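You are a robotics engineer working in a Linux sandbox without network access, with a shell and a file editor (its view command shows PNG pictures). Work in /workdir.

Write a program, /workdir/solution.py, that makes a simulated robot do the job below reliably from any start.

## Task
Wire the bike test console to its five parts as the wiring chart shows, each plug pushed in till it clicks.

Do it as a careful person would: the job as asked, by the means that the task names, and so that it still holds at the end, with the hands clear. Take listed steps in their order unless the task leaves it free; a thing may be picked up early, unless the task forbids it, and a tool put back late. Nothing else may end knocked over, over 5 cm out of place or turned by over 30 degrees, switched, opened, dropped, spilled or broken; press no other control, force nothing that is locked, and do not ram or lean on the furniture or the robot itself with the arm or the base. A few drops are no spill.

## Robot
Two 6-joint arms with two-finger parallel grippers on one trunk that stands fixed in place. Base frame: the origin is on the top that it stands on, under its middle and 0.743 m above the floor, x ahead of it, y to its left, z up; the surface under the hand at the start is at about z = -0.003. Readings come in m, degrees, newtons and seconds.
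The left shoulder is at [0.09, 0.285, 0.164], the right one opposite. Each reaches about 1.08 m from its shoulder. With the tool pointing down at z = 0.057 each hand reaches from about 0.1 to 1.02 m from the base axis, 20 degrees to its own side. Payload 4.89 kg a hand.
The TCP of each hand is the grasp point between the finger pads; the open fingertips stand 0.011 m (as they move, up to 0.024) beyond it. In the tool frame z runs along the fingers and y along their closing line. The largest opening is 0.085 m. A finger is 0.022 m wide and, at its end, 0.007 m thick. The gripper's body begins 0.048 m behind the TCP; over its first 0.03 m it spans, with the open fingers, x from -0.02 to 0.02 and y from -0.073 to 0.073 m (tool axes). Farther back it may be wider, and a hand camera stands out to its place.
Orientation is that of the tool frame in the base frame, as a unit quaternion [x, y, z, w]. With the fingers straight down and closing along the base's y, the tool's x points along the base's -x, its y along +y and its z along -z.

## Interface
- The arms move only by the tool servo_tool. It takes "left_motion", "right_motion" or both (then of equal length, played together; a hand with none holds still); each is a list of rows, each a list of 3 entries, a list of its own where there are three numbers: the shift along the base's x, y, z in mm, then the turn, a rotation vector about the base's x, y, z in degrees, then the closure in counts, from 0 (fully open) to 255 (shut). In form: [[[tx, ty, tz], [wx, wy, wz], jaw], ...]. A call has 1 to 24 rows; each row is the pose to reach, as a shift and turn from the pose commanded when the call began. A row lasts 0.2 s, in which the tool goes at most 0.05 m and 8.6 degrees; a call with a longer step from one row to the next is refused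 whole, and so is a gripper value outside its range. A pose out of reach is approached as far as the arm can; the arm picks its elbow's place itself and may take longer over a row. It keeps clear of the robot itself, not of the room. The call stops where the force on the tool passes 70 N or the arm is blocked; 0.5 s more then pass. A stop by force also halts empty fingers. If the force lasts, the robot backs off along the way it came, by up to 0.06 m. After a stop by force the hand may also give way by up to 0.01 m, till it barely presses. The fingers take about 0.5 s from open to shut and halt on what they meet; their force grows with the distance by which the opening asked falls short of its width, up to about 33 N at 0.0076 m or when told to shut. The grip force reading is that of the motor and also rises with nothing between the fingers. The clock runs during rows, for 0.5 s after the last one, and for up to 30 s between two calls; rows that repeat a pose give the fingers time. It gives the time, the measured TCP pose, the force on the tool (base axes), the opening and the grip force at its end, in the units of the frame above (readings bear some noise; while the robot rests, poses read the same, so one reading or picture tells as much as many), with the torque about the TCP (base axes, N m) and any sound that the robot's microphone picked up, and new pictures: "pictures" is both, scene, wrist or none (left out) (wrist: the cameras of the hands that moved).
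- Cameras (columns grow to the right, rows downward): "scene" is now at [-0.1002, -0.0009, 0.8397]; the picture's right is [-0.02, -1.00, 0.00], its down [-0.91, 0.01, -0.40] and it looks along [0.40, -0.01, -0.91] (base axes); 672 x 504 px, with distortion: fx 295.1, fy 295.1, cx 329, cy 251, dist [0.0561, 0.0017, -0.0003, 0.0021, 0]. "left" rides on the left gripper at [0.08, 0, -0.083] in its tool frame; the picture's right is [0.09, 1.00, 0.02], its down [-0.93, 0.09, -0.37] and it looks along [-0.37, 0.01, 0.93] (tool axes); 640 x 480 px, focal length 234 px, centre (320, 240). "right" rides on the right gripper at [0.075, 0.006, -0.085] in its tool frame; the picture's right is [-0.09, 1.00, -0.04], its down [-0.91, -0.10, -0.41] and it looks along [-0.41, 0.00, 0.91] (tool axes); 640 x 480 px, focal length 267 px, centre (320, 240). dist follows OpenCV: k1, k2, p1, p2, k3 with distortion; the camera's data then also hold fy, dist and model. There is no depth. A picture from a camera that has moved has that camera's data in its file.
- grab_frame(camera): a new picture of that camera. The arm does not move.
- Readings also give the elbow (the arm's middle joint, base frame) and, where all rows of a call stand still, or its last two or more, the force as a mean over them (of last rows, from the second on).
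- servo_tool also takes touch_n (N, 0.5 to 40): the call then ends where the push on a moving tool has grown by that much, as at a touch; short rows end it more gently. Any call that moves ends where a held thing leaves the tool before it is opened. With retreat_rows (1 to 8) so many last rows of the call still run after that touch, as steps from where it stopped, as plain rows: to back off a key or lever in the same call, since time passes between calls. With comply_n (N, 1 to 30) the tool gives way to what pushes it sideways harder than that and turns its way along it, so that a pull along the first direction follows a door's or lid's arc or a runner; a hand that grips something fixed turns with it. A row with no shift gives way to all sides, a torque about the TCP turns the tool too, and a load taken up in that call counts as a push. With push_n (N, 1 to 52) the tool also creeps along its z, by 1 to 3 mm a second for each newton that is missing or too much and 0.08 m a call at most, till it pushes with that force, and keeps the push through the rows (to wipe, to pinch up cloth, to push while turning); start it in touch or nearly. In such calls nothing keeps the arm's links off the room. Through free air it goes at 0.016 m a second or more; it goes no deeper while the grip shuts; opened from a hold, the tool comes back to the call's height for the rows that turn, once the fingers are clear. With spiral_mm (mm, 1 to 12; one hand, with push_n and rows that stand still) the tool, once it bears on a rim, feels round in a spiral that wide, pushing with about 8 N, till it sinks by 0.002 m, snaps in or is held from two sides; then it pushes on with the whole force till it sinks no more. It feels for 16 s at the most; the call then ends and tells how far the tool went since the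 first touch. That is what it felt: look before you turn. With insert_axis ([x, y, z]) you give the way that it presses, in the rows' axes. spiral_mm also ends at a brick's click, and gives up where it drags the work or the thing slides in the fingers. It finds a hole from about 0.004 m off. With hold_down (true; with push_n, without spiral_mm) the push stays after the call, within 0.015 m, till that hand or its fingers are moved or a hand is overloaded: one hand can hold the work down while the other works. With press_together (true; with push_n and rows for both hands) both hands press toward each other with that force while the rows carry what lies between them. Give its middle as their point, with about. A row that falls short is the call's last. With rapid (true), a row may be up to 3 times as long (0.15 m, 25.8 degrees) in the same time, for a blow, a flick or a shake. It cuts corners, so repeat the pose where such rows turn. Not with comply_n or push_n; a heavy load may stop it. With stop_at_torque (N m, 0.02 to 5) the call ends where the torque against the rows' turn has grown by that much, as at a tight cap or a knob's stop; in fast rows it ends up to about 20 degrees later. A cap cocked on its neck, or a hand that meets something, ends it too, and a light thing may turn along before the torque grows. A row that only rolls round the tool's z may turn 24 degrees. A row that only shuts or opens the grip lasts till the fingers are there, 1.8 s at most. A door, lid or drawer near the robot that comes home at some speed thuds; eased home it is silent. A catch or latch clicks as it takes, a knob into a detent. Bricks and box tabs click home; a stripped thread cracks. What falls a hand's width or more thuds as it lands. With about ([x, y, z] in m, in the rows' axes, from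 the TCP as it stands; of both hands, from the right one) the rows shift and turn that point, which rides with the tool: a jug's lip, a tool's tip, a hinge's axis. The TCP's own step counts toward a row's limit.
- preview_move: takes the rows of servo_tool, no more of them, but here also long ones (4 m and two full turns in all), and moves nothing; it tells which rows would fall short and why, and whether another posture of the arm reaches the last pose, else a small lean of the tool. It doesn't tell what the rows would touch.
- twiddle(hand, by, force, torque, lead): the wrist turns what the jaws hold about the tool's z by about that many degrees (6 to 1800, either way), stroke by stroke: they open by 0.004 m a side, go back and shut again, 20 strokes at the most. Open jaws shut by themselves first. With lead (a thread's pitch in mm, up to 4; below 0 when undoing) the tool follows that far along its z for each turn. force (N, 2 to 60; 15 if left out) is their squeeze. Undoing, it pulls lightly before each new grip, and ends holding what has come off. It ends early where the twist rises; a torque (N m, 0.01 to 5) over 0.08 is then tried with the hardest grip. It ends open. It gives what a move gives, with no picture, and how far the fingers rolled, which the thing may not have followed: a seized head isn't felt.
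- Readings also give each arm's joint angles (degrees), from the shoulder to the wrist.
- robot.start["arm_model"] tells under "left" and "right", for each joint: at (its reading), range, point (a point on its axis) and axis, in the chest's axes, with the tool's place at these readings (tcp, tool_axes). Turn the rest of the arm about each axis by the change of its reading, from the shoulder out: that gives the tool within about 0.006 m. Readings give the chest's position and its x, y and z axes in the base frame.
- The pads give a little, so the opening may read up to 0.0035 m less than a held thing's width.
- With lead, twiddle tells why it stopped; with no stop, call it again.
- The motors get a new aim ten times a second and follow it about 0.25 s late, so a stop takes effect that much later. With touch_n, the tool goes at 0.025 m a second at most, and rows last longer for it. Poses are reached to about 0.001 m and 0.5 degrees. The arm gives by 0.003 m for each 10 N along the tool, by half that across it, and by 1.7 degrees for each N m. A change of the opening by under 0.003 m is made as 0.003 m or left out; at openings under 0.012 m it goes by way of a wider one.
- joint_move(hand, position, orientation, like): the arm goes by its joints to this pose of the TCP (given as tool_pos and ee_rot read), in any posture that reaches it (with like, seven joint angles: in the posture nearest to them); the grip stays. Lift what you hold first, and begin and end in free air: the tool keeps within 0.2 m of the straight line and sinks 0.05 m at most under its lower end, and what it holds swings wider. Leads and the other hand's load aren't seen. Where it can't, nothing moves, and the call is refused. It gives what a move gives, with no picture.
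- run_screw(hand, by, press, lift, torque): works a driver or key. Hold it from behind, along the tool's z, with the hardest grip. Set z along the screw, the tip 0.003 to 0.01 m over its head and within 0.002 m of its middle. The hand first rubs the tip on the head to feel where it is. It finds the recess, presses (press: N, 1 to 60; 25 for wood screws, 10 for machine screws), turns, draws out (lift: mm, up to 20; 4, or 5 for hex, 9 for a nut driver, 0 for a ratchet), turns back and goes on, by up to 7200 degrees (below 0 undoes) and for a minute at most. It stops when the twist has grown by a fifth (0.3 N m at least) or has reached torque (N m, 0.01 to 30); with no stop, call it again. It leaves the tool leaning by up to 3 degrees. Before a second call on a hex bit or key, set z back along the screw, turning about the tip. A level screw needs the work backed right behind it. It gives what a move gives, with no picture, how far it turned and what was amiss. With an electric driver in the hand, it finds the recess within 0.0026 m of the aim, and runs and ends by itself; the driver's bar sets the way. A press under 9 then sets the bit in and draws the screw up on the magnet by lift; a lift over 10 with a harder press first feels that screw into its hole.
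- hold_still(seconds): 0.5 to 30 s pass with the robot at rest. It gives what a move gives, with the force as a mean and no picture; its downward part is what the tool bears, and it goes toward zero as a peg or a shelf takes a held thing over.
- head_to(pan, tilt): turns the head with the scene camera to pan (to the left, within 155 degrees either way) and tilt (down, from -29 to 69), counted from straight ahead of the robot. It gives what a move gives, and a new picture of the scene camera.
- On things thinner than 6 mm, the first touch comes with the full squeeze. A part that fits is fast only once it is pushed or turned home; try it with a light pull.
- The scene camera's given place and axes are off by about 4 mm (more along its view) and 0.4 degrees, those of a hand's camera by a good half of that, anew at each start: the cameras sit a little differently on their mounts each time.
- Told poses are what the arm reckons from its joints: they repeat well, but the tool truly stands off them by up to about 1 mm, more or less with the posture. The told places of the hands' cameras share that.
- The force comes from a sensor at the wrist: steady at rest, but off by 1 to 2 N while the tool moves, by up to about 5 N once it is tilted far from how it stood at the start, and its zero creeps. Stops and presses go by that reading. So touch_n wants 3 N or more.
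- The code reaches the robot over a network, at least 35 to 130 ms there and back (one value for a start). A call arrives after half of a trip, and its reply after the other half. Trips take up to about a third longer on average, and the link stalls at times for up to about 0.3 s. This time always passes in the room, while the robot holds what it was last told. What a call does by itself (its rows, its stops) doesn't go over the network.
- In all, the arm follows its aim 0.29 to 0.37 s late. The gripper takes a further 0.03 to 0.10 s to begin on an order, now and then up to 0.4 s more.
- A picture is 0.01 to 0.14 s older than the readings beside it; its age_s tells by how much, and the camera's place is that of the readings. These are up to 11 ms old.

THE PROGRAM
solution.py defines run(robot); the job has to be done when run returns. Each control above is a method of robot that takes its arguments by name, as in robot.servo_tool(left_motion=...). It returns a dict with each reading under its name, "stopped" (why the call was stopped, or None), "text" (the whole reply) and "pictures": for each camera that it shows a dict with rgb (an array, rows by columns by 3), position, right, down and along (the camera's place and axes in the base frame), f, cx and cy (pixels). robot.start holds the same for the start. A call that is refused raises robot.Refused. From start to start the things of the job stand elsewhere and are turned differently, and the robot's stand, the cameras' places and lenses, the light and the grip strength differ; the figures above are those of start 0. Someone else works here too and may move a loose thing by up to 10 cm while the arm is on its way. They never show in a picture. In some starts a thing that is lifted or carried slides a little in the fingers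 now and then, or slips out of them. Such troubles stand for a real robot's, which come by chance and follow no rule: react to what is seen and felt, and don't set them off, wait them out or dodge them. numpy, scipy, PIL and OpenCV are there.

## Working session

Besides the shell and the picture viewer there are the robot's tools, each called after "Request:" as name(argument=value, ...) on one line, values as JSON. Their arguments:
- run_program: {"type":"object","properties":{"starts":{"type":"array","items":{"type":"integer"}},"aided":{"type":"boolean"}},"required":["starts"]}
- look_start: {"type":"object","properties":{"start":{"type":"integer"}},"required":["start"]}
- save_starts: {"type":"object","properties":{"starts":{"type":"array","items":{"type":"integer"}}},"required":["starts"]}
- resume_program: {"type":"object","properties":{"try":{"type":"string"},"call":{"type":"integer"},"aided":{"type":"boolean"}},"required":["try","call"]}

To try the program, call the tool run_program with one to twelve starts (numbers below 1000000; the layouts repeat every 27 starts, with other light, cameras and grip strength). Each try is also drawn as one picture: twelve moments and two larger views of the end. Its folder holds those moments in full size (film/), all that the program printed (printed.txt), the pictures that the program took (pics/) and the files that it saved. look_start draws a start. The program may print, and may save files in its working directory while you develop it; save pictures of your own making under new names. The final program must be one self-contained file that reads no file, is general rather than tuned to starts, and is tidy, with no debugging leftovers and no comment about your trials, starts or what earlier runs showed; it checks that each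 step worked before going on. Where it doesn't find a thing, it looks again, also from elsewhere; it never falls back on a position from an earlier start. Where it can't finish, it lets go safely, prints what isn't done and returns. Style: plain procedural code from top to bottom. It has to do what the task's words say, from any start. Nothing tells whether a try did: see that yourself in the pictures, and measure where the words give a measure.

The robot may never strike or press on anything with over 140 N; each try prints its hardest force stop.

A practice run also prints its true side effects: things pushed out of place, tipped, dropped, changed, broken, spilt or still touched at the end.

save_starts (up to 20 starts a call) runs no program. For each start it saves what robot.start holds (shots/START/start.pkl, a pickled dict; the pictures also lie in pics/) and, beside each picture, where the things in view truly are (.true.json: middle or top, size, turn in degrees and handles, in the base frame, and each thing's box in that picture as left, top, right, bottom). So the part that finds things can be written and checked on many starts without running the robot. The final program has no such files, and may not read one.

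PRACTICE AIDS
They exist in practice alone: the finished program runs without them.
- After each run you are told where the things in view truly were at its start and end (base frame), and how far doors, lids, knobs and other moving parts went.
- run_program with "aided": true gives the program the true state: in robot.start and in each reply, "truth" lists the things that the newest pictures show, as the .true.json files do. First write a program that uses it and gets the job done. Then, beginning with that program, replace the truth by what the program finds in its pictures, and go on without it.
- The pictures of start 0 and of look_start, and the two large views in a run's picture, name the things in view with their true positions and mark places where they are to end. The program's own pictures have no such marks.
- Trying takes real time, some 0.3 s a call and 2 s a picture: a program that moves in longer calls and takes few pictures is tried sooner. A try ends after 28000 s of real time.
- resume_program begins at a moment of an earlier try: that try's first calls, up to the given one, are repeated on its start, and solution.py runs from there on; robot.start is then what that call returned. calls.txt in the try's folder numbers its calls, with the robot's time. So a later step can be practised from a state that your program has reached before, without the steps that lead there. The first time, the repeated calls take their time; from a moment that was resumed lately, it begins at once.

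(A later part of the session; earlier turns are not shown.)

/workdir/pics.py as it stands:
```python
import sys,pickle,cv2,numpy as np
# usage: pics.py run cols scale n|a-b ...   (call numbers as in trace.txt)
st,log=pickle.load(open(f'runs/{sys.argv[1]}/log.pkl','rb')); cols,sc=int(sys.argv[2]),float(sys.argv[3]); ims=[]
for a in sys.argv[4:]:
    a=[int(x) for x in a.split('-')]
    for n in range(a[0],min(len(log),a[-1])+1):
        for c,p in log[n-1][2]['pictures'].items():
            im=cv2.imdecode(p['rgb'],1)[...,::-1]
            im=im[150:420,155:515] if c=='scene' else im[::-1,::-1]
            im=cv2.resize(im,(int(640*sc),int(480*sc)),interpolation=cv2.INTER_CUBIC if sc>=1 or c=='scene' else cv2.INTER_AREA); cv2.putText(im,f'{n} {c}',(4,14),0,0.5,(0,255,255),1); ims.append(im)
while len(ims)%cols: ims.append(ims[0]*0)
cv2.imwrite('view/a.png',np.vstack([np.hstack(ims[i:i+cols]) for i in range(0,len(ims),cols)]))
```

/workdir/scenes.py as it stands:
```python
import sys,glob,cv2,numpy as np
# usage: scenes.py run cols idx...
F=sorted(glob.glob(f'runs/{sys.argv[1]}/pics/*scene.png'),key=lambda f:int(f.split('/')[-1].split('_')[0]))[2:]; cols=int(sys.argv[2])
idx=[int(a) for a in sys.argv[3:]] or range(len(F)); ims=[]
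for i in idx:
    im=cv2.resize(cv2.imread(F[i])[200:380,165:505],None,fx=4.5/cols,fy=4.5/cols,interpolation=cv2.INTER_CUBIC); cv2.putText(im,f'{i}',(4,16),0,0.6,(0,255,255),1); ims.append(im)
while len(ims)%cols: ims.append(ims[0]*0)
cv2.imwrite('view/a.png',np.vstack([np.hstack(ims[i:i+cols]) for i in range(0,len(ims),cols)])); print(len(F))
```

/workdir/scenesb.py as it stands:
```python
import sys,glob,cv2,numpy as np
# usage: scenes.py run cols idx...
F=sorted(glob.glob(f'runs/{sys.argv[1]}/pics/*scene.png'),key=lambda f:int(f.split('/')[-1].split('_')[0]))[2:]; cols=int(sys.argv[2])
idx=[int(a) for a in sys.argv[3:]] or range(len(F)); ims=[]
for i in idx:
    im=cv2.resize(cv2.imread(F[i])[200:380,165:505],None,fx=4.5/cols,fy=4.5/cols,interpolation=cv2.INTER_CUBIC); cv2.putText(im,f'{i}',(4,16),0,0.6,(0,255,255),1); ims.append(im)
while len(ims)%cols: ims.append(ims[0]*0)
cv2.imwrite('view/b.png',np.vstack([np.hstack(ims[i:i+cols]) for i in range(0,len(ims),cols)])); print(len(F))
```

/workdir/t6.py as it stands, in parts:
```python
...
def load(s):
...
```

```bash
cd /workdir; cut -c1-170 runs/012_start1/trace.txt
```

```text
[3 t0] rail [464.2  -5.7   0.0  13.0   0.0   0.0] 1.27
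[4 t12] mount [ 0.1 -0.1 -0.5 -0.1 -0.0  0.2] 1.0
[8 t21] sockets left True [459.4   3.5  -6.4  13.5] 1.002 {0, 1, 2, 3, 4, 5, 6, 7, 8}
[10 t28] mount [ 0.4 -1.8 -0.0 -0.2 -0.0  0.1] 0.97
[14 t37] sockets right True [458.3   3.4  -5.7  13.5] 1.0 {0, 1, 2, 3, 4, 6, 7, 8, 9}
[19 t41] NEXT yellow [-118, -294, -6] -> 2 right  1.4
[20 t46]   look [('y', -120, -287, -5, 1.0)]
[25 t51]     hover [ 7.0 -1.5 -2.5] [1.0, 1.0, 1.0] err [-0.2  0.3  0.1] tilt 90
[28 t55]     take True lean 6 step 0 w/gap/tips [13.5 24.7  1.0] read 13.5
[34 t74]     held True [ 0.5 -0.6  0.3] -> [ 0.4 -0.3  2.6] 0.72  err [-0.1 -0.1  0.1] tilt 92 hole [0.0 0.3]
[44 t84]     push clicked  -12.4/2 -10.7/4 -9.3/7 -6.4/6 -5.1/13 -4.4/15 -0.9/14* 0.2/18 -0.2/2 side [ 0.4 -0.6] [0.6 0.0]
[47 t92]   PLUG True
[52 t95] NEXT white [-100, -64, -21] -> 9 right  0.0
[53 t99]   look [('w', -105, -57, -25, 0.99)]
[58 t105]     hover [ 5.9 -1.9  5.8] [1.0, 1.0, 0.97] err [ 0.3  0.1 -0.9] tilt 90
[61 t110]     take True lean 6 step 0 w/gap/tips [13.5 25.4  1.0] read 13.5
[67 t130]     held True [0.4 0.1 1.1] -> [-0.1  0.1  2.9] 0.33  err [ 0.5  0.8 -0.8] tilt 92 hole [0.0 0.5]
[76 t139]     push clicked  -7.8/2 -6.8/4 -4.8/8 -3.6/14 -2.8/18 0.8/15* 1.3/22 0.9/2 side [ 0.2 -1.1] [-2.4  0.5]
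[79 t147]   PLUG True
[84 t150] NEXT white [-58, -118, 62] -> 4 right  0.0
[85 t155]   look [('w', -61, -111, 66, 0.97)]
[90 t161]     hover [ 6.3  1.9 -1.3] [0.92, 0.79, 0.95] err [ 0.1  0.6 -0.2] tilt 90
[93 t166]     take True lean 10 step 0 w/gap/tips [13.5 26.1  1.0] read 13.5
[97 t173]     held True [ 0.3 -0.1 -0.2] -> [ 0.7 -0.3 -0.8] 0.45  err [-0.1  0.7  0.2] tilt 88 hole [0.0 0.3]
[105 t182]     push clicked  -7.8/2 -5.7/4 -4.5/7 -2.3/9 -0.0/9* 0.2/18 0.1/2 side [-0.1  0.0] [ 0.4 -0.2]
[108 t189]   PLUG True
[113 t192] NEXT yellow [-180, -284, -111] -> 7 right  0.0
[114 t196]   look [('y', -178, -275, -109, 1.0)]
[119 t204]     hover [ 5.9 -1.1  2.4] [1.0, 1.0, 1.0] err [ 0.1 -0.4 -0.9] tilt 90
[122 t208]     take True lean 7 step 0 w/gap/tips [13.5 24.6  1.0] read 13.5
[127 t220]     held True [ 0.8 -1.0  4.7] -> [ 0.8 -0.4  2.6] 0.9  err [ 1.0  0.1 -1.1] tilt 91 
[138 t232]     push clicked  -12.0/1 -10.1/3 -8.0/5 -5.9/5 -4.4/9 -3.0/13 -0.3/13 1.3/17* 1.4/25 0.9/2 side [ 0.1 -1.3] [ 0.5 -0.2]
[141 t239]   PLUG True
[189 t242] NEXT blue [-100, 56, -6] -> 6 right DRAW 0.8
[190 t249]   look [('g', -84, 100, -36, 1.0), ('b', -103, 64, -5, 1.0), ('b', -108, 16, -7, 0.78)]
[196 t254]     hover [ 6.1 -3.1  5.9] [1.0, 1.0, 1.0] err [ 0.4  0.7 -0.9] tilt 90
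[199 t259]     take True lean 12 step 0 w/gap/tips [13.5 25.5  1.0] read 13.5
[210 t298]     held True [ 0.9 -0.4  2.7] -> [ 1.2 -0.6  3.8] 0.61  err [ 0.1  0.2 -0.9] tilt 93 hole [ 0.0 -0.2]
[221 t309]     push clicked  -12.8/3 -10.7/5 -8.7/7 -6.7/8 -5.7/13 -4.5/17 -4.0/22 -1.5/19* -0.0/23 -0.3/0 side [ 0.1 -1.4] [0.3 0.6]
[224 t317]   PLUG True
[229 t321] NEXT blue [-132, 112, -58] -> 1 left  5.2
[230 t325]   look [('g', -86, 107, -45, 1.0), ('b', -133, 117, -65, 0.93)]
[235 t331]     hover [ 7.5 -2.7  2.7] [0.93, 0.96, 0.98] err [ 0.9 -0.0 -0.2] tilt 90
[238 t336]     take True lean 5 step 0 w/gap/tips [13.5 19.7  4.6] read 13.5
[242 t346]     held True [ 0.5 -0.9  1.0] -> [ 1.1 -0.7  3.0] 0.85  err [ 0.5 -0.8 -0.0] tilt 93 hole [-0.2  0.3]
[252 t356]     push clicked  -12.2/2 -10.5/4 -8.2/4 -6.7/7 -5.3/12 -4.2/14 -1.0/14* -0.8/19 -1.2/2 side [-0.1 -0.2] [ 0.1 -1.2]
[255 t364]   PLUG True
[261 t367] NEXT green [-86, 102, -36] -> 8 right DRAW 0.5
[262 t372]   look [('g', -88, 109, -40, 1.0)]
[268 t377]     hover [ 6.7 -4.0  2.6] [1.0, 1.0, 1.0] err [-0.3  0.5 -0.5] tilt 90
[271 t382]     take True lean 4 step 0 w/gap/tips [16.5 27.8  1.0] read 16.8
[282 t425]     held True [ 0.7 -1.0  2.6] -> [ 0.4 -0.6  1.7] 0.69  err [ 0.3  0.7 -0.3] tilt 94 
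[293 t437]     push clicked  -11.5/0 -9.5/3 -7.7/6 -5.9/9 -4.8/14 -3.9/17 -2.8/23 0.5/18* 0.8/24 0.5/0 side [ 0.4 -0.8] [-2.2  0.9]
[296 t444]   PLUG True
[328 t448] NEXT red [-90, 244, 92] -> 5 right DRAW 0.5
[329 t454] sockets right True [458.3   3.3  -5.5  13.5] 0.998 {0, 1, 2, 3, 4, 5, 6, 7, 8, 9}
[330 t457]   look [('r', -93, 250, 92, 1.0)]
[336 t463]     hover [ 6.7 -0.4  2.1] [0.97, 0.97, 0.93] err [0.4 0.6 0.1] tilt 90
[339 t468]     take True lean 15 step 0 w/gap/tips [13.5 24.9  1.0] read 13.5
[347 t494]     held True [ 0.0 -0.3  1.9] -> [ 0.8 -1.0  3.9] 0.83  err [-0.2  0.1 -0.2] tilt 90 hole [-0.2 -0.2]
[357 t504]     push clicked  -12.4/1 -11.0/4 -8.7/4 -7.0/6 -5.9/10 -4.6/13 -1.7/11* -0.5/14 -0.7/1 side [ 0.1 -0.2] [0.3 0.2]
[360 t512]   PLUG True
[372 t514] NEXT red [-100, 146, -58] -> 0 right  0.0
[373 t517]   look [('r', -102, 154, -57, 1.0)]
[378 t522]     hover [ 6.9 -2.5 -2.6] [1.0, 1.0, 0.95] err [ 0.5 -0.0  0.1] tilt 90
[381 t527]     take True lean 6 step 0 w/gap/tips [13.5 24.7  1.0] read 13.5
[385 t536]     held True [ 0.1 -0.8  2.2] -> [-0.2 -0.6  5.1] 0.76  err [-0.2  0.1  0.7] tilt 92 hole [ 0.3 -0.5]
[396 t548]     push clicked  -12.1/1 -10.7/4 -9.2/7 -6.4/7 -5.2/13 -4.4/16 -3.5/21 0.4/16* 0.7/25 0.3/1 side [ 0.6 -0.5] [ 0.2 -2.8]
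[399 t555]   PLUG True
[404 t559] NEXT green [-124, -136, 62] -> 3 right  0.7
[405 t563]   look [('g', -125, -128, 61, 1.0)]
[406 t565]   no room [ 7.3 -1.8 -1.0]
[411 t568]     hover [ 7.6 -1.3 -0.3] [1.0, 1.0, 0.4] err [0.5 0.5 0.9] tilt 88
[414 t573]     take True lean 0 step 10 w/gap/tips [ 3.5 14.0  0.5] read 3.2
[418 t585]   SHIFT True  to [-268, -191, 12]
[423 t588] NEXT green [-206, -160, 62] -> 3 right  0.0
[424 t592]   look [('g', -207, -154, 61, 1.0)]
[429 t598]     hover [ 7.1 -0.6  0.8] [1.0, 1.0, 1.0] err [-0.3  0.2  0.5] tilt 90
[432 t603]     take True lean 7 step 0 w/gap/tips [16.5 27.9  1.0] read 16.5
[437 t617]     held True [ 0.6 -1.1  0.1] -> [ 0.9 -1.1  2.8] 0.66  err [-0.4 -0.2  1.2] tilt 91 hole [0.8 0.0]
[447 t627]     push clicked  -11.4/0 -10.1/3 -7.5/4 -5.6/8 -4.5/11 -1.8/11 0.2/12* 0.2/19 -0.0/1 side [0.3 0.2] [ 0.0 -3.2]
[450 t635]   PLUG True
[452 t642] seats left {0: None, 1: 1.1, 2: 0.7, 3: 0.5, 4: None}
[454 t650] seats left {5: 0.8, 6: 0.7}
[456 t657] seats right {7: None, 8: -0.3, 9: -0.0}
[459 t660] NEXT red [-26, 74, 9] -> 0 left  0.0
[460 t664]   look [('r', -15, 85, -1, 0.55)]
[461 t666]   no room [39.0 -4.2 -3.3]
[466 t670]     hover [41.2 -0.1 -1.9] [0.98, 1.0, 0.68] err [ 0.1  0.4 -0.1] tilt 92
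[469 t674]     take True lean 15 step 8 w/gap/tips [ 3.5 14.0  0.5] read 2.0
[470 t674]   !! servo_tool stopped in row 5 (left hand): the force on the tool changed by as much as was asked; the commanded pose now lies on the row's line, as far alon
[473 t684]   SHIFT False  to [-80, 75, 21]
[478 t686] NEXT yellow [-132, -204, 152] -> 7 right  0.7
[479 t690]   look []
[480 t692]   look [('y', -13, -188, 2, 0.55)]
[481 t695]   no room [39.1 -4.6 -3.8]
[486 t698]     hover [41.3 -0.1 -4.5] [1.0, 1.0, 0.95] err [-0.4  0.1  0.8] tilt 90
[489 t703]     take True lean 15 step 0 w/gap/tips [13.5 20.1 32.9] read 14.0
[490 t703]   !! servo_tool stopped in row 2 (right hand): the force on the tool changed by as much as was asked; the commanded pose now lies on the row's line, as far alo
[493 t712]   SHIFT False  to [-26, -189, -1]
[496 t715] NEXT red [-26, 74, 9] -> 0 left  0.0
[497 t719]   look [('r', -15, 84, 0, 0.54)]
[498 t722]   no room [39.0 -5.3 -4.8]
[503 t725]     hover [41.9 -1.8 -5.1] [1.0, 1.0, 0.92] err [-0.0 -0.2  0.3] tilt 90
[506 t730]     take True lean 15 step 0 w/gap/tips [13.5 20.3 32.8] read 14.0
[507 t730]   !! servo_tool stopped in row 2 (left hand): the force on the tool changed by as much as was asked; the commanded pose now lies on the row's line, as far alon
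[510 t738]   SHIFT False  to [-25, 82, 3]
[513 t741] NEXT white [-34, -400, -13] -> 4 right  1.1
[514 t745]   look []
[519 t749] NEXT yellow [-132, -204, 152] -> 7 right  0.7
[520 t753]   look []
[521 t755]   look [('y', -13, -189, -4, 0.57)]
[522 t758]   no room [39.1 -3.0 -4.5]
[527 t761]     hover [41.0  2.0 -3.4] [1.0, 0.98, 0.68] err [-0.3  0.3  0.7] tilt 90
[530 t766]     take True lean 15 step 4 w/gap/tips [ 3.5 14.0  0.5] read 3.2
[531 t766]   !! servo_tool stopped in row 4 (right hand): the force on the tool changed by as much as was asked; the commanded pose now lies on the row's line, as far alo
[534 t775]   SHIFT False  to [-58, -192, 16]
[539 t778] NEXT yellow [-26, -210, 9] -> 7 right  0.0
[540 t782]   look [('y', -14, -186, 0, 0.78)]
[541 t784]   no room [41.7 -2.7  0.2]
[546 t788]     hover [41.9 -2.3  1.0] [1.0, 0.97, 0.55] err [-0.7  0.2  1.1] tilt 89
[549 t792]     take True lean 0 step 7 w/gap/tips [ 3.5 14.0  0.5] read 2.0
[550 t792]   !! servo_tool stopped in row 4 (right hand): the force on the tool changed by as much as was asked; the commanded pose now lies on the row's line, as far alo
[553 t801]   SHIFT False  to [-67, -193, 22]
[558 t804] NEXT white [-116, -152, -133] -> 4 right  0.4
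[559 t808]   look []
[564 t812] NEXT yellow [-26, -210, 9] -> 7 right  0.0
[565 t816]   look [('y', -14, -185, 1, 0.65)]
[566 t819]   no room [41.8 -3.0 -0.5]
[571 t822]     hover [42.2 -3.6 -2.4] [1.0, 0.97, 0.97] err [-0.9  0.3  1.2] tilt 89
[574 t826]     take True lean 0 step 0 w/gap/tips [13.5 19.6 35.4] read 13.5
[575 t826]   !! servo_tool stopped in row 2 (right hand): the force on the tool changed by as much as was asked; the commanded pose now lies on the row's line, as far alo
[578 t835]   SHIFT False  to [-20, -189, -1]
[581 t838] NEXT white [-34, -400, -13] -> 4 right  0.4
[582 t842]   look []
[587 t846] NEXT white [-116, -152, -133] -> 4 right  0.4
[588 t850]   look []
[591 t854] NEXT red [-26, 72, 9] -> 0 right  0.0
[592 t858]   look [('r', -15, 85, 1, 0.55)]
[593 t862]   no room [38.1 -5.8 -3.2]
[598 t865]     hover [39.9 -2.2 -2.7] [1.0, 1.0, 0.63] err [-0.4  0.1 -0.9] tilt 90
[601 t870]     take True lean 0 step 15 w/gap/tips [ 3.5 14.0  0.5] read 2.5
[602 t870]   !! servo_tool stopped in row 7 (right hand): the force on the tool changed by as much as was asked; the commanded pose now lies on the row's line, as far alo
[605 t879]   SHIFT False  to [-109, 85, -52]
[610 t882] NEXT white [-116, -152, -133] -> 4 left  0.4
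[611 t887]   look []
[613 t896] seats right {9: -0.1}
[614 t899]     hover [39.8 -3.1  1.9] [1.0, 0.97] err [ 0.3 -0.1 -1.0] tilt 91
[617 t904]     take True lean 5 step 0 w/gap/tips [13.5 22.5 34.4] read 13.5
[621 t912]     pick_up failed (array([ 0.4, -0.3, -0.7,  0.1,  1.4,  0.1]), np.float64(0.23333333333333334))
[622 t915] REDO white
[624 t915] NEXT white [-34, -400, -13] -> 4 right  0.4
[625 t920]   look []
[628 t924] NEXT white [-32, -400, -13] -> 4 right  0.4
[629 t928]   look []
[634 t931] NEXT yellow [-26, -210, 2] -> 7 left  0.0
[635 t936]   look [('y', -13, -186, 2, 0.55)]
[636 t938]   no room [42.1 -4.0 -3.1]
[641 t941]     hover [42.6 -2.3 -2.4] [1.0, 1.0, 0.91] err [0.3 0.3 1.0] tilt 89
[644 t946]     take True lean 15 step 4 w/gap/tips [ 3.5 14.0  0.5] read 2.7
[645 t946]   !! servo_tool stopped in row 4 (left hand): the force on the tool changed by as much as was asked; the commanded pose now lies on the row's line, as far alon
[648 t955]   SHIFT False  to [-58, -188, 10]
[650 t962] seats right {2: -0.1}
[651 t965]     hover [41.5  0.8 -6.6] [1.0, 1.0] err [-0.0 -0.5  1.0] tilt 90
[654 t969]     take True lean 9 step 0 w/gap/tips [13.5 22.5 34.5] read 13.5
[656 t969]   !! servo_tool None ['heard: pop']
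[666 t1010]   !! servo_tool stopped in row 12 (right hand): the force on the tool changed by as much as was asked; the commanded pose now lies on the row's line, as far a
[672 t1029]   PLUG False
[673 t1032] REDO yellow
[674 t1037] seats left {1: 1.0, 3: 0.4}
[676 t1044] seats left {5: 0.6, 6: 0.5}
[678 t1051] seats right {8: -0.6, 9: -0.2}
[683 t1054] NEXT yellow [-76, -188, -6] -> 2 right  0.0
[684 t1058]   look [('y', -79, -180, -4, 1.0)]
[689 t1063]     hover [ 8.0 -4.5 -2.8] [1.0, 1.0, 1.0] err [-0.2  0.4  1.0] tilt 86
[692 t1068]     take True lean 3 step 0 w/gap/tips [13.5 24.8  1.6] read 13.5
[697 t1081]     held True [ 0.5 -1.0  0.2] -> [ 0.3 -1.0  1.0] 0.72  err [-0.2  0.6  0.7] tilt 91 hole [ 0.0 -0.2]
[707 t1092]     push clicked  -12.7/1 -10.6/4 -9.0/7 -6.6/6 -5.2/11 -4.1/16 -1.1/14* 0.4/16 0.2/1 side [0.5 0.4] [ 1.5 -3.6]
[710 t1099]   PLUG True
[713 t1102] NEXT yellow [-32, -12, -6] -> 7 right  0.0
[714 t1106]   look []
[715 t1110]   look [('y', -16, -185, 1, 0.8)]
[716 t1112]   no room [40.5 -1.8  1.3]
[721 t1116]     hover [41.3 -1.1  1.7] [1.0, 1.0, 0.23] err [-0.2  0.1  0.7] tilt 90
[724 t1120]     take True lean 0 step 7 w/gap/tips [ 3.5 14.0  0.5] read 2.0
[725 t1120]   !! servo_tool stopped in row 4 (right hand): the force on the tool changed by as much as was asked; the commanded pose now lies on the row's line, as far al
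[728 t1129]   SHIFT False  to [-69, -194, 31]
[733 t1132] NEXT yellow [-120, -210, 159] -> 7 right  0.7
[734 t1136]   look []
[735 t1139]   look [('y', -13, -188, 1, 0.57)]
[736 t1141]   no room [39.6 -3.1 -4.2]
[741 t1145]     hover [41.6 -1.5 -3.8] [1.0, 1.0, 0.92] err [0.5 0.0 0.9] tilt 89
[744 t1150]     take True lean 15 step 0 w/gap/tips [13.5 20.2 33.2] read 13.5
[745 t1150]   !! servo_tool stopped in row 2 (right hand): the force on the tool changed by as much as was asked; the commanded pose now lies on the row's line, as far al
[748 t1158]   SHIFT False  to [-26, -190, -1]
[753 t1161] NEXT yellow [-26, -210, 9] -> 7 right  0.0
[754 t1165]   look [('y', -14, -185, 1, 0.72)]
[755 t1168]   no room [41.5 -2.7  0.3]
[760 t1171]     hover [41.8 -1.2  0.3] [1.0, 1.0, 0.6] err [0.4 0.2 1.2] tilt 90
[763 t1176]     take True lean 15 step 4 w/gap/tips [ 3.5 14.0  0.5] read 2.5
[764 t1176]   !! servo_tool stopped in row 4 (right hand): the force on the tool changed by as much as was asked; the commanded pose now lies on the row's line, as far al
[767 t1184]   SHIFT False  to [-59, -190, 15]
[772 t1188] NEXT yellow [-26, -210, 2] -> 7 right  0.0
[773 t1192]   look [('y', -12, -186, 0, 0.74)]
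[774 t1194]   no room [ 38.5 -10.0  -2.8]
[779 t1197]     hover [41.8 -2.9 -0.5] [1.0, 1.0, 0.44] err [0.2 0.1 1.0] tilt 89
[782 t1202]     take True lean 0 step 7 w/gap/tips [ 3.5 14.0  0.5] read 2.0
[783 t1202]   !! servo_tool stopped in row 4 (right hand): the force on the tool changed by as much as was asked; the commanded pose now lies on the row's line, as far al
[786 t1211]   SHIFT False  to [-65, -190, 22]
[791 t1214] NEXT yellow [-26, -210, 2] -> 7 left  0.0
[792 t1219]   look [('y', -13, -187, -3, 0.62)]
[793 t1221]   no room [42.2 -2.0 -3.1]
[798 t1224]     hover [42.3 -0.6 -2.8] [1.0, 0.97, 0.63] err [ 0.9 -0.0  0.9] tilt 89
[801 t1229]     take True lean 0 step 10 w/gap/tips [ 3.5 14.0  0.5] read 2.5
[802 t1229]   !! servo_tool stopped in row 5 (left hand): the force on the tool changed by as much as was asked; the commanded pose now lies on the row's line, as far alo
[805 t1238]   SHIFT False  to [-85, -198, 22]
[807 t1246] seats right {2: -0.3}
[808 t1248]     hover [40.9  0.9 -6.4] [1.0, 1.0] err [-0.4 -0.5  0.5] tilt 90
[811 t1252]     take True lean 9 step 0 w/gap/tips [13.5 22.5 34.5] read 13.5
[813 t1252]   !! servo_tool None ['heard: pop']
[823 t1294]   !! servo_tool stopped in row 12 (right hand): the force on the tool changed by as much as was asked; the commanded pose now lies on the row's line, as far a
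[829 t1313]   PLUG False
[830 t1316] REDO yellow
[831 t1320] seats left {1: 1.2, 3: 0.3}
[833 t1327] seats left {5: 0.8, 6: 0.8}
[835 t1334] seats right {8: -0.7, 9: -0.4}
[840 t1338] NEXT yellow [-76, -188, -6] -> 2 right  0.0
[841 t1342]   look [('y', -79, -179, -5, 1.0)]
[846 t1346]     hover [ 8.0 -6.5 -2.6] [1.0, 1.0, 0.98] err [-0.2  0.3  0.7] tilt 85
[849 t1351]     take True lean 1 step 0 w/gap/tips [13.5 24.9  1.9] read 13.5
[854 t1365]     held True [ 0.6 -1.0  1.8] -> [ 0.2 -0.5  2.1] 0.68  err [-0.1  0.4  0.1] tilt 92 hole [-0.2  0.0]
[864 t1375]     push clicked  -12.6/1 -10.7/3 -9.1/7 -6.2/7 -5.2/11 -3.9/17 -1.3/14* 0.4/16 0.2/2 side [ 0.5 -0.5] [ 1.2 -1.4]
[867 t1383]   PLUG True
[872 t1387] NEXT white [-32, -100, 9] -> 4 right  0.0
[873 t1391]   look [('w', -9, -81, 2, 0.91)]
[874 t1394]   no room [39.9  0.9  1.5]
[879 t1397]     hover [40.4  5.9  0.9] [1.0, 0.58, 0.92] err [-0.9  0.3  0.4] tilt 90
[882 t1402]     take True lean 0 step 0 w/gap/tips [13.5 19.7 33.1] read 13.5
[883 t1402]   !! servo_tool stopped in row 2 (right hand): the force on the tool changed by as much as was asked; the commanded pose now lies on the row's line, as far al
[886 t1411]   SHIFT False  to [-21, -85, 2]
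[891 t1414] NEXT yellow [-26, -210, 9] -> 7 right  0.0
[892 t1418]   look [('y', -13, -186, 2, 0.6)]
[893 t1421]   no room [41.7  0.6 -3.7]
[898 t1424]     hover [41.6  0.7 -2.9] [1.0, 1.0, 0.91] err [-0.1 -0.2  1.2] tilt 90
[901 t1429]     take True lean 0 step 15 w/gap/tips [ 3.5 14.0  0.5] read 2.5
[902 t1429]   !! servo_tool stopped in row 6 (right hand): the force on the tool changed by as much as was asked; the commanded pose now lies on the row's line, as far al
[905 t1438]   SHIFT False  to [-109, -206, 3]
[910 t1441] NEXT yellow [-26, -212, 9] -> 7 right  0.0
[911 t1445]   look [('y', -13, -186, 4, 0.58)]
[912 t1448]   no room [41.6 -0.5 -2.8]
[917 t1450]     hover [42.1 -1.3 -3.8] [1.0, 0.97, 0.98] err [0.1 0.4 1.4] tilt 91
[920 t1455]     take True lean 0 step 0 w/gap/tips [13.5 20.0 34.9] read 13.5
[921 t1455]   !! servo_tool stopped in row 2 (right hand): the force on the tool changed by as much as was asked; the commanded pose now lies on the row's line, as far al
[924 t1464]   SHIFT False  to [-22, -190, 1]
[929 t1467] NEXT yellow [-26, -212, 9] -> 7 left  0.0
[930 t1471]   look [('y', -13, -187, 5, 0.55)]
[931 t1474]   no room [42.2 -1.5 -4.4]
[936 t1477]     hover [42.2 -1.0 -3.8] [1.0, 0.97, 0.88] err [1.0 0.1 0.7] tilt 91
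[939 t1482]     take True lean 15 step 4 w/gap/tips [ 3.5 14.0  0.5] read 3.2
[940 t1482]   !! servo_tool stopped in row 4 (left hand): the force on the tool changed by as much as was asked; the commanded pose now lies on the row's line, as far alo
[943 t1491]   SHIFT False  to [-57, -190, 7]
[947 t1494] NEXT white [-38, -400, -21] -> 4 right  0.4
[948 t1499]   look []
[951 t1503] NEXT red [-26, 74, 9] -> 0 left  0.0
[952 t1507]   look [('r', -14, 84, -1, 0.55)]
[953 t1510]   no room [39.5 -4.3 -4.7]
[958 t1514]     hover [41.6 -0.5 -2.8] [1.0, 0.97, 0.74] err [-0.2 -0.3  0.2] tilt 91
[961 t1518]     take True lean 0 step 17 w/gap/tips [ 3.5 14.0  0.5] read 2.5
[962 t1518]   !! servo_tool stopped in row 8 (left hand): the force on the tool changed by as much as was asked; the commanded pose now lies on the row's line, as far alo
[965 t1529]   SHIFT False  to [-113, 106, -69]
[970 t1532] NEXT yellow [-24, -210, 2] -> 7 right  0.0
[971 t1536]   look [('y', -14, -187, -3, 0.55)]
[972 t1538]   no room [40.2 -2.3 -5.2]
[977 t1543]     hover [40.8 -1.3 -3.4] [1.0, 1.0, 0.71] err [ 0.2 -0.3  0.1] tilt 89
[980 t1547]     take True lean 0 step 39 w/gap/tips [ 3.5 14.0  0.5] read 3.2
[981 t1547]   !! servo_tool stopped in row 16 (right hand): the force on the tool changed by as much as was asked; the commanded pose now lies on the row's line, as far a
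[984 t1559]   SHIFT False  to [-168, -45, -88]
[987 t1562] NEXT yellow [-32, -10, -13] -> 7 right  0.0
[988 t1566]   look []
[989 t1569]   look [('y', -17, -184, 0, 0.67)]
[990 t1572]   no room [41.8 -1.1 -1.3]
[995 t1575]     hover [41.6 -1.6 -0.4] [1.0, 1.0, 0.88] err [-0.2  0.3  0.9] tilt 90
[998 t1579]     take True lean 0 step 6 w/gap/tips [ 3.5 14.0  0.5] read 3.2
[999 t1579]   !! servo_tool stopped in row 4 (right hand): the force on the tool changed by as much as was asked; the commanded pose now lies on the row's line, as far al
[1002 t1588]   SHIFT False  to [-65, -180, -12]
[1004 t1595] seats right {2: 0.2}
[1005 t1598]     hover [41.9  0.3 -5.9] [1.0, 0.98] err [-0.4 -0.4  1.4] tilt 90
[1008 t1603]     take True lean 8 step 0 w/gap/tips [13.5 22.5 34.5] read 13.5
[1010 t1603]   !! servo_tool None ['heard: pop']
[1020 t1644]   !! servo_tool stopped in row 12 (right hand): the force on the tool changed by as much as was asked; the commanded pose now lies on the row's line, as far 
[1026 t1663]   PLUG False
[1027 t1666] REDO yellow
[1028 t1670] seats left {1: 1.0, 3: 0.3}
[1030 t1677] seats left {5: 0.8, 6: 0.8}
[1032 t1685] seats right {8: -0.3, 9: -0.3}
[1037 t1688] NEXT yellow [-74, -188, -6] -> 2 right  0.0
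[1038 t1692]   look [('y', -79, -179, -5, 1.0)]
[1043 t1697]     hover [ 8.7 -6.3 -2.7] [1.0, 1.0, 1.0] err [-0.0 -0.5  1.4] tilt 85
[1046 t1702]     take True lean 2 step 0 w/gap/tips [13.5 19.9  4.6] read 13.5
[1051 t1715]     held True [ 0.6 -1.0  1.4] -> [ 0.5 -0.5  0.8] 0.73  err [-0.3  0.1  1.2] tilt 91 hole [0.3 0.0]
[1062 t1726]     push clicked  -12.6/2 -11.1/4 -9.8/7 -6.9/6 -5.4/11 -4.6/15 -1.6/13 0.0/16* 0.2/23 -0.3/1 side [0.6 0.1] [1.0 0.3]
[1065 t1734]   PLUG True
[1068 t1737] NEXT yellow [-32, -10, -6] -> 7 right  0.0
[1069 t1741]   look []
[1070 t1745]   look [('y', -15, -184, 2, 0.6)]
[1071 t1747]   no room [41.5 -0.8 -1.2]
[1076 t1752]     hover [40.7 -1.3 -0.9] [1.0, 1.0, 0.84] err [-0.3 -0.3 -0.0] tilt 90
[1079 t1756]     take True lean 0 step 36 w/gap/tips [ 3.5 14.0  0.5] read 3.2
[1080 t1756]   !! servo_tool stopped in row 14 (right hand): the force on the tool changed by as much as was asked; the commanded pose now lies on the row's line, as far 
[1083 t1767]   SHIFT False  to [-174, -72, -86]
[1086 t1770] NEXT yellow [-32, -10, -13] -> 7 right  0.0
[1087 t1774]   look []
[1088 t1778]   look [('y', -15, -184, 1, 0.64)]
[1089 t1780]   no room [41.5 -0.1 -0.7]
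[1094 t1785]     hover [42.2 -0.0 -0.2] [1.0, 1.0, 0.03] err [-0.2  0.4  1.7] tilt 91
[1097 t1790]     take True lean 0 step 38 w/gap/tips [ 3.5 14.0  0.5] read 3.2
[1098 t1790]   !! servo_tool stopped in row 10 (right hand): the force on the tool changed by as much as was asked; the commanded pose now lies on the row's line, as far 
[1101 t1800]   SHIFT False  to [-174, -56, -84]
[1104 t1803] NEXT yellow [-32, -10, -13] -> 7 left  0.0
[1105 t1807]   look []
[1106 t1810]   look [('y', -15, -186, -3, 0.58)]
[1107 t1812]   no room [41.7 -0.7 -2.9]
[1112 t1815]     hover [41.7 -0.7 -0.8] [1.0, 0.95, 0.87] err [ 0.5 -0.2  0.3] tilt 91
[1115 t1820]     take True lean 0 step 6 w/gap/tips [ 3.5 14.0  0.5] read 2.5
[1116 t1820]   !! servo_tool stopped in row 4 (left hand): the force on the tool changed by as much as was asked; the commanded pose now lies on the row's line, as far al
[1119 t1829]   SHIFT False  to [-64, -179, -16]
[1122 t1832] NEXT yellow [-32, -10, -13] -> 7 right  0.0
[1123 t1837]   look []
[1124 t1840]   look [('y', -15, -184, 2, 0.6)]
[1125 t1843]   no room [41.9 -1.2 -1.4]
[1130 t1846]     hover [42.1 -0.7  1.2] [0.97, 1.0, 0.9] err [-0.2  0.1  1.5] tilt 89
[1133 t1850]     take True lean 0 step 10 w/gap/tips [ 3.5 14.0  0.5] read 2.5
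[1134 t1850]   !! servo_tool stopped in row 5 (right hand): the force on the tool changed by as much as was asked; the commanded pose now lies on the row's line, as far a
[1137 t1859]   SHIFT False  to [-85, -175, -2]
[1140 t1862] NEXT white [-38, -400, -21] -> 4 right  0.0
[1141 t1867]   look []
[1143 t1874] seats right {9: -0.1}
[1144 t1877]     hover [40.5 -4.5  0.8] [1.0, 0.98] err [-0.0  0.1 -0.4] tilt 90
[1147 t1881]     take True lean 3 step 0 w/gap/tips [13.5 22.5 34.4] read 13.5
[1151 t1889]     pick_up failed (array([-0.5,  0.1, -0.5, -0.1,  1.4,  0.0]), np.float64(0.06666666666666667))
[1152 t1892] REDO white
[1154 t1892] NEXT white [-36, -400, -21] -> 4 right  0.0
[1155 t1897]   look []
[1158 t1901] NEXT white [-36, -400, -21] -> 4 right  0.0
[1159 t1905]   look []
[1163 t1909] NEXT white [-36, -400, -21] -> 4 right  0.0
[1164 t1913]   look []
```

```bash
cd /workdir && python3 scenes.py 012_start1 4
```

```text
50
```

View /workdir/view/a.png

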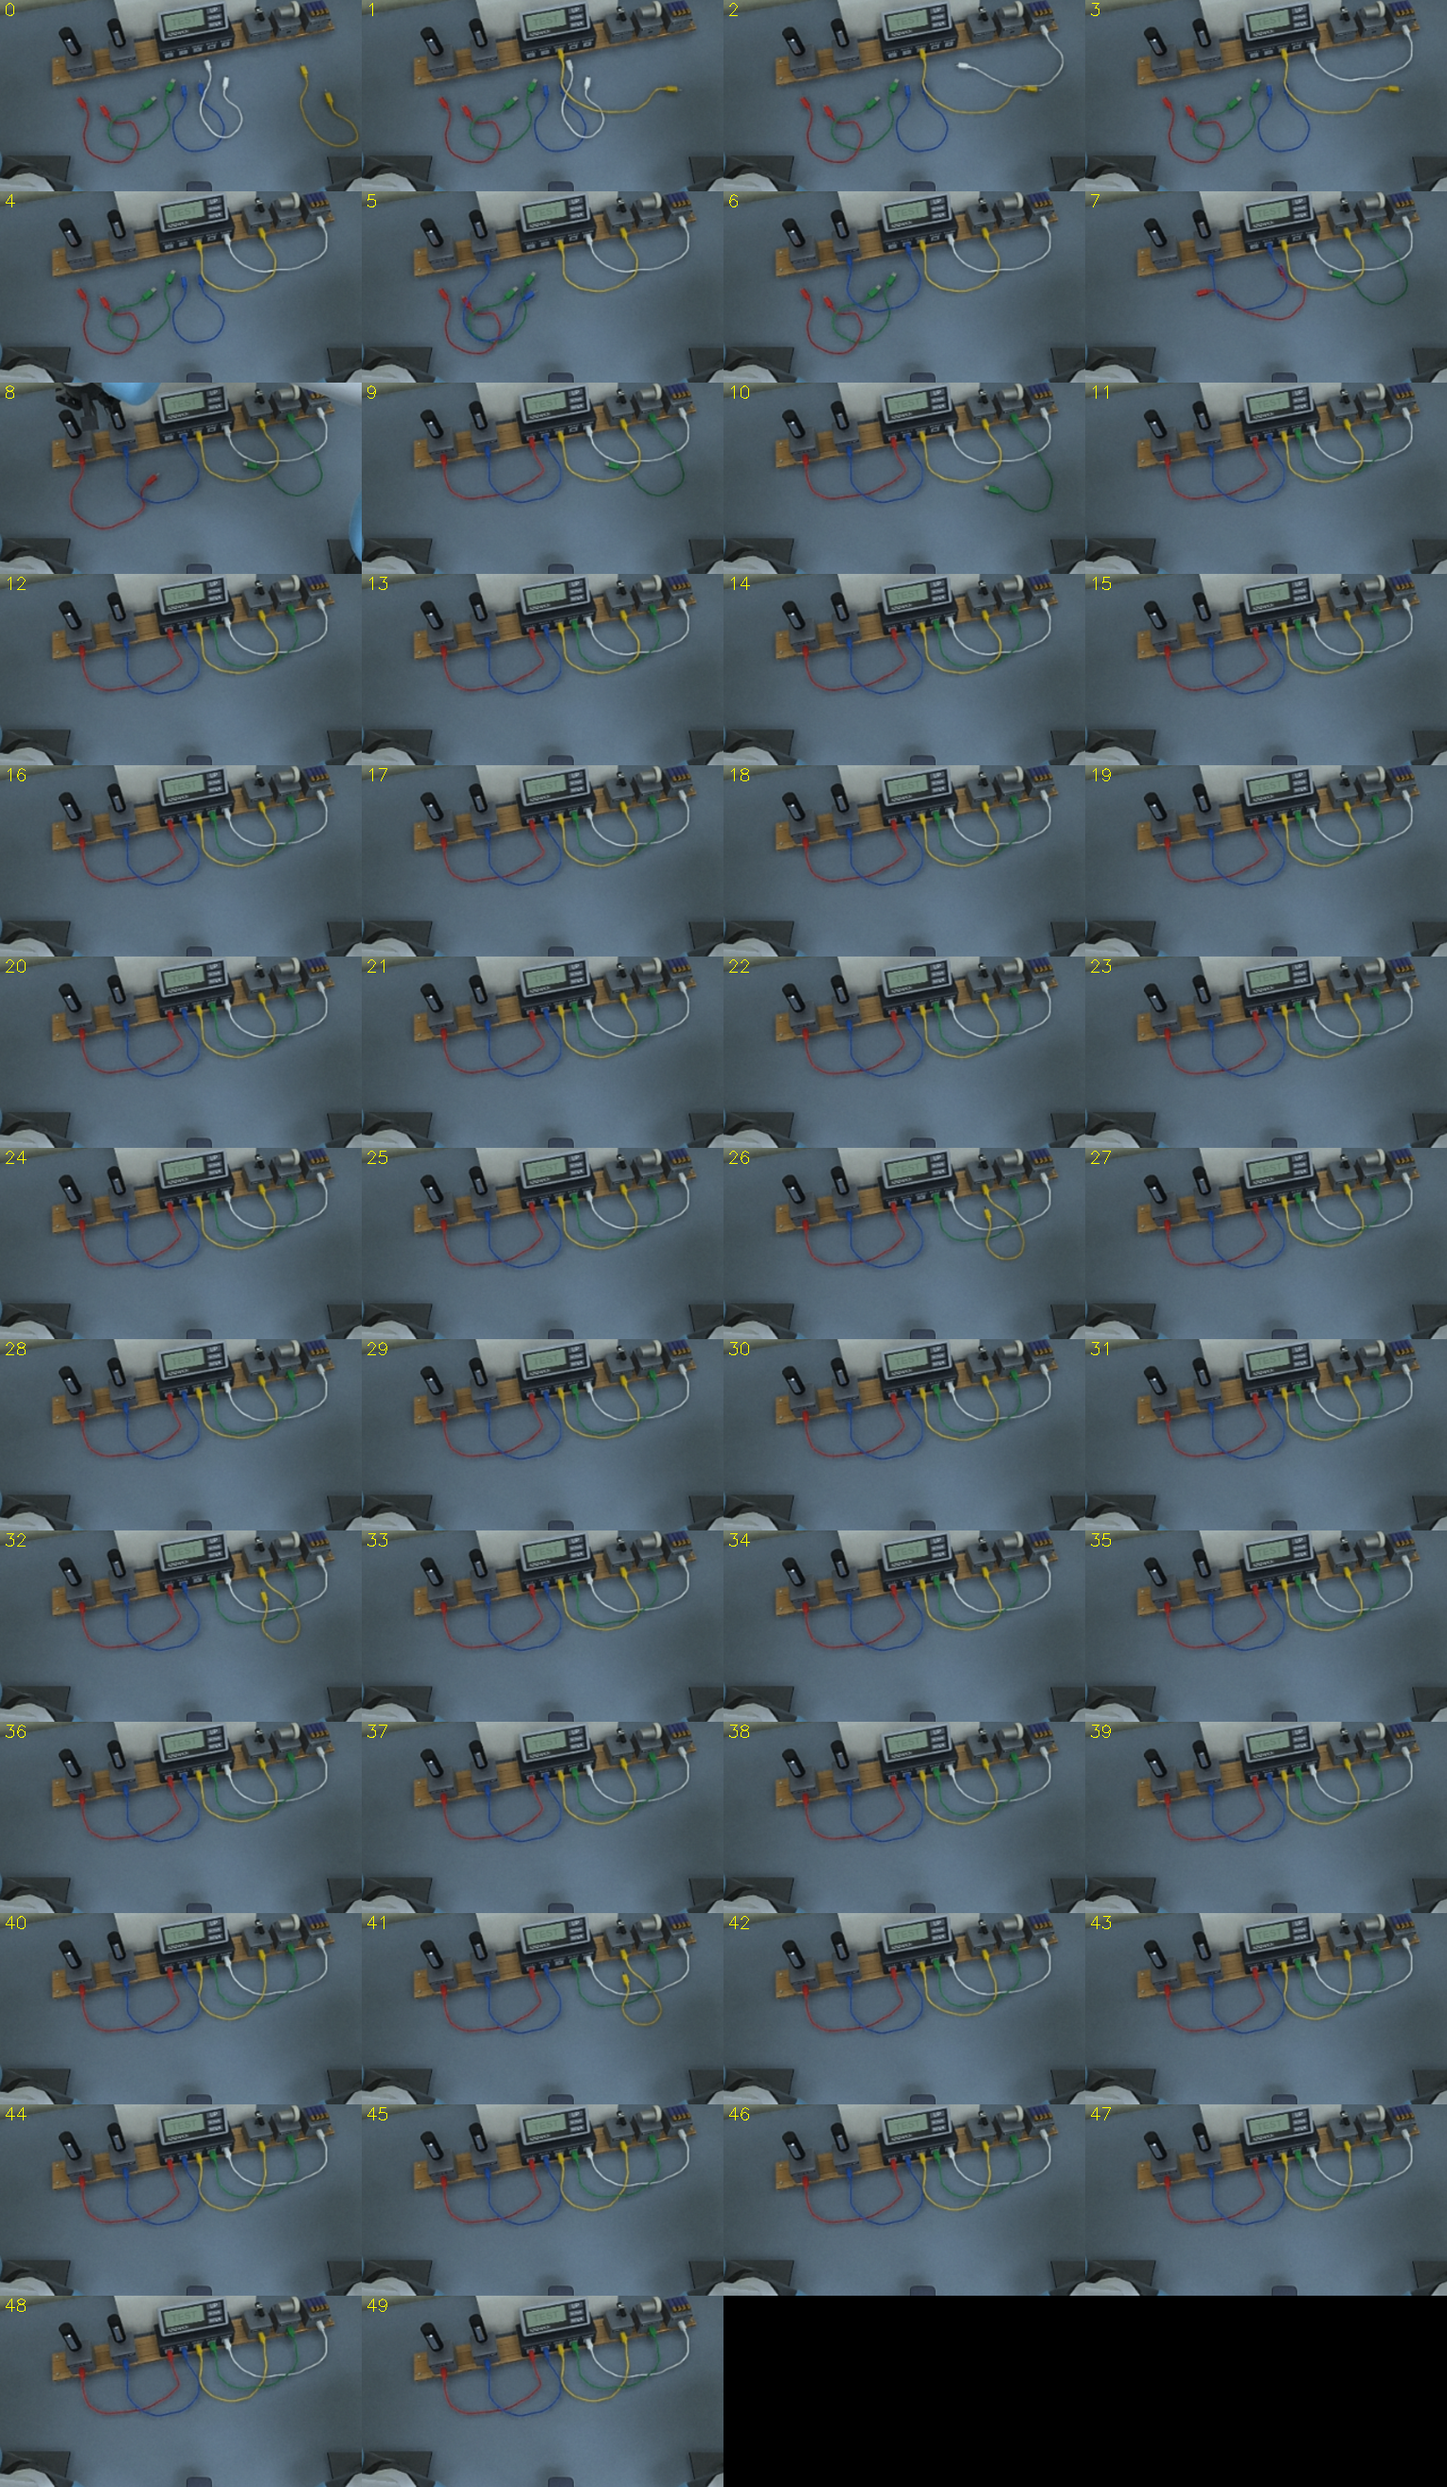

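```bash
cd /workdir && cat > brief.sh <<'E'
#!/bin/sh
# condensed trace: brief.sh run [maxlines]
grep -E "NEXT|!!|no room|SHIFT|PLUG False|failed|REDO|seats|TIP|SLIP|missed|stuck|hover None|take False|held False|Error|harness|sockets .* False|chart" runs/$1/trace.txt | sed 's/servo_tool //; s/the force on the tool changed by as much as was asked.*/touch/' | cut -c1-150 | head -${2:-40}
E
chmod +x brief.sh; ./brief.sh 012_start4 26; python3 - <<'E'
import pickle
st,log=pickle.load(open('/workdir/runs/012_start1/log.pkl','rb'))
for i in (360,361): print(i,log[i][0],[l[:330] for l in log[i][2]['text'].split('\n') if not l.startswith(('left_','chest','head')) and not l.startswith(('right_c','right_m','right_f','right_g'))][:8])
print(log[469][2]['stopped'])
E
python3 pics.py 012_start1 3 0.8 451-456
```

```text
[21 t44] NEXT yellow [-176, -286, -6] -> 2 right  0.0
[54 t105] NEXT white [-42, -204, -29] -> 4 right  0.0
[67 t130]     pick_up failed (array([ 0.1, -0.1,  0.4,  0.1,  0.8,  0.0]), np.float64(0.08333333333333333))
[72 t134] NEXT white [-42, -278, -29] -> 9 right  0.5
[86 t162]     pick_up failed (array([ 0.2,  0.0,  0.8,  0.0,  0.8, -0.0]), np.float64(0.1016949152542373))
[91 t165] NEXT white [-42, -204, -36] -> 4 right  0.0
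[104 t190]     pick_up failed (array([ 0.3, -0.1,  0.8,  0.2,  1.1, -0.1]), np.float64(0.22033898305084745))
[109 t193] NEXT white [-42, -278, -29] -> 9 right  0.5
[122 t218]     pick_up failed (array([ 0.3,  0.0,  0.8, -0.0,  0.9,  0.0]), np.float64(0.06779661016949153))
[127 t221] NEXT yellow [-158, -298, -89] -> 7 right  1.5
[162 t280] NEXT blue [-92, 62, 9] -> 1 left  2.5
[193 t328] NEXT blue [-96, 110, -6] -> 6 left  2.5
[223 t380] NEXT green [-28, 276, 24] -> 8 right DRAW 2.8
[225 t387]   no room [11.6 -4.7 12.8]
[233 t405]   SHIFT False goal to [-35, 272, 24]
[239 t407] NEXT white [36, -668, -51] -> 9 right DRAW 0.5
[240 t407]   !! stopped in row 22 (right hand): the arm was blocked (forearm on something outside); the commanded pose is now the measured one []
[243 t419] NEXT green [-28, 272, 24] -> 8 right DRAW 2.8
[245 t426]   no room [10.6 -2.9 11.6]
[250 t433]   !! stopped in row 1 (right hand): the held thing left the tool; the commanded pose is now the measured one []
[253 t442]   SHIFT False goal to [-46, 266, 21]
[259 t444] NEXT white [-2, -668, -51] -> 9 right DRAW 0.5
[260 t444]   !! stopped in row 23 (right hand): the arm was blocked (forearm on something outside); the commanded pose is now the measured one []
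[273 t457] NEXT white [-42, -278, -29] -> 9 left  0.0
[296 t492]   SHIFT True  to [-74, -327, -54]
[318 t494] NEXT white [-76, -326, -51] -> 9 left  0.0
360 servo_tool ['clock: 513.6', 'right_tool_pos: [0.3453, 0.2067, 0.2938]', 'right_ee_rot: [-0.09, 0.99, 0.011, 0.104]', 'right_joint angles: [57.4, 21.8, 0.0, 74.4, 104.7, 98.6, 46.3]', 'right_elbow: [0.139, -0.2831, 0.5591]', 'right hand out of reach, approached as far as the arm can: row 5 (row 5: the arm would meet the other arm; short by 0.027 m and 1.0 degrees)', "right joints allow a turn about the tool's z of: [120.0, -220.0]"]
361 grab_frame ['taken']
stopped in row 5 (left hand): the force on the tool changed by as much as was asked; the commanded pose now lies on the row's line, as far along as the tool got
```

View /workdir/view/a.png

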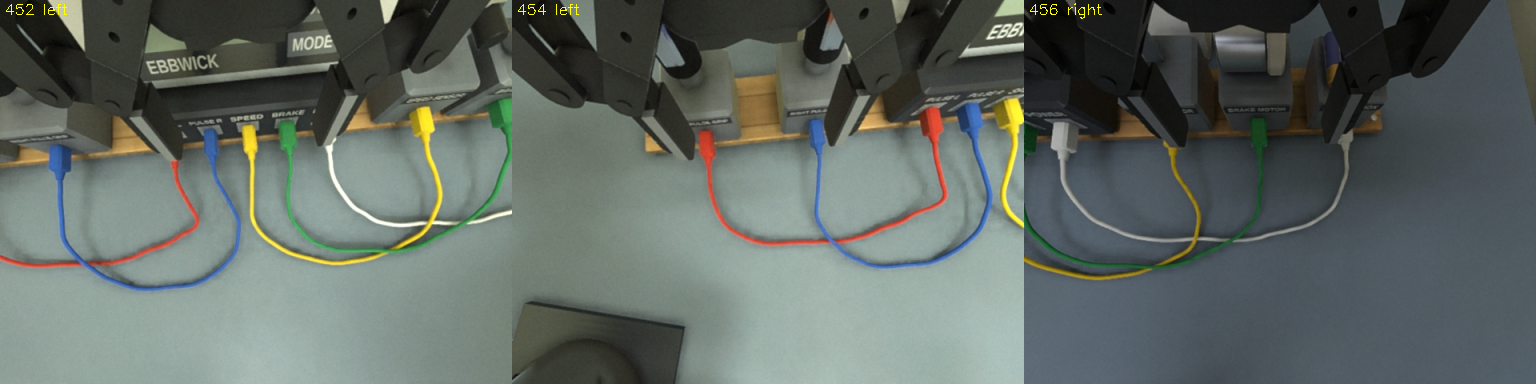

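```bash
cd /workdir && ./brief.sh 012_start4 52 | tail -26; grep -E "^\[(23[0-3]|24[5-9]|250) " runs/012_start4/trace.txt | cut -c1-140; python3 pics.py 012_start4 4 0.6 64-66 83-85 224-225 230 244-245 249; sed 's/\[200:380,165:505\]/[190:390,150:590]/; s/4.5\/cols/3.5\/cols/g' scenesb.py > scenesw.py; python3 scenesw.py 012_start4 3 0 6 7 8 9 14 16 18 20
```

```text
[341 t520]     pick_up failed (array([ 0.6, -0.1,  0.8,  0.1, -1.2,  0.1]), np.float64(0.23728813559322035))
[363 t523] NEXT white [-76, -326, -51] -> 9 left  0.0
[404 t572]     push stuck  -7.7/2 -6.9/6 -5.0/9 -4.7/11 -3.9/16 -3.4/20 -3.0/25 -2.9/29 -2.8/33 -2.6/38 -2.5/44 -0.5/45 2.0/45 4.3/44 6.4/45 7.4/50 6.
[411 t589]   PLUG False
[452 t590] NEXT white [-94, -356, -6] -> 9 left DRAW 0.5
[493 t628]   SHIFT True goal to [-122, -266, 43]
[505 t630] NEXT white [-124, -262, 39] -> 4 left  0.0
[533 t682] NEXT white [-32, -88, 16] -> 9 right  0.0
[536 t692]   no room [5.2 1.5 4.9]
[545 t712]   SHIFT True goal to [-88, -251, -53]
[550 t715] NEXT white [-94, -236, -51] -> 9 right  0.0
[563 t739]     pick_up failed (array([-0.1, -0.2,  0.6,  0.0,  2.8, -0.0]), np.float64(0.2))
[568 t742] NEXT white [-94, -236, -51] -> 9 right  0.0
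[581 t766]     pick_up failed (array([ 0.1, -0.1,  0.7,  0.1,  1.6, -0.0]), np.float64(0.2))
[596 t769] NEXT white [-94, -234, -51] -> 9 left  0.0
[620 t801]   SHIFT True  to [-134, -276, -77]
[642 t803] NEXT white [-138, -264, -81] -> 9 left  0.0
[683 t860] NEXT green [-104, 282, 9] -> 8 right DRAW 2.5
[706 t930]     held True [ 0.6 -0.3  0.0] -> [-0.2 -1.0  3.9] 0.68 SLIP err [-0.8  0.2  1.4] tilt 98 
[726 t954] NEXT red [-78, 344, 16] -> 0 left  0.0
[758 t1012] NEXT red [-58, 342, 61] -> 5 left  0.0
[789 t1060] NEXT green [-174, -76, 106] -> 3 right  0.0
[801 t1086]     pick_up failed (array([ 1.0, -0.3, -0.9, -0.0,  4.3,  0.1]), np.float64(0.6779661016949152))
[806 t1090] NEXT green [-174, -78, 106] -> 3 right  0.0
[818 t1117]     pick_up failed (array([ 1.0, -0.3, -0.9, -0.0,  4.3,  0.1]), np.float64(0.6779661016949152))
[823 t1121] NEXT green [-176, -76, 106] -> 3 left  0.0
[230 t396]     take True lean 0 step 0 w/gap/tips [16.0 24.1  5.5] read 0.0
[233 t405]   SHIFT False goal to [-35, 272, 24]
[245 t426]   no room [10.6 -2.9 11.6]
[247 t429]     hover [11.1 -2.3 12.4] [1.0, 1.0, 0.83] err [-0.6  0.7  1.7] tilt 88
[250 t433]   !! servo_tool stopped in row 1 (right hand): the held thing left the tool; the commanded pose is now the measured one []
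[250 t434]     take True lean 0 step 0 w/gap/tips [16.0 23.9  4.9] read 0.0
50
```

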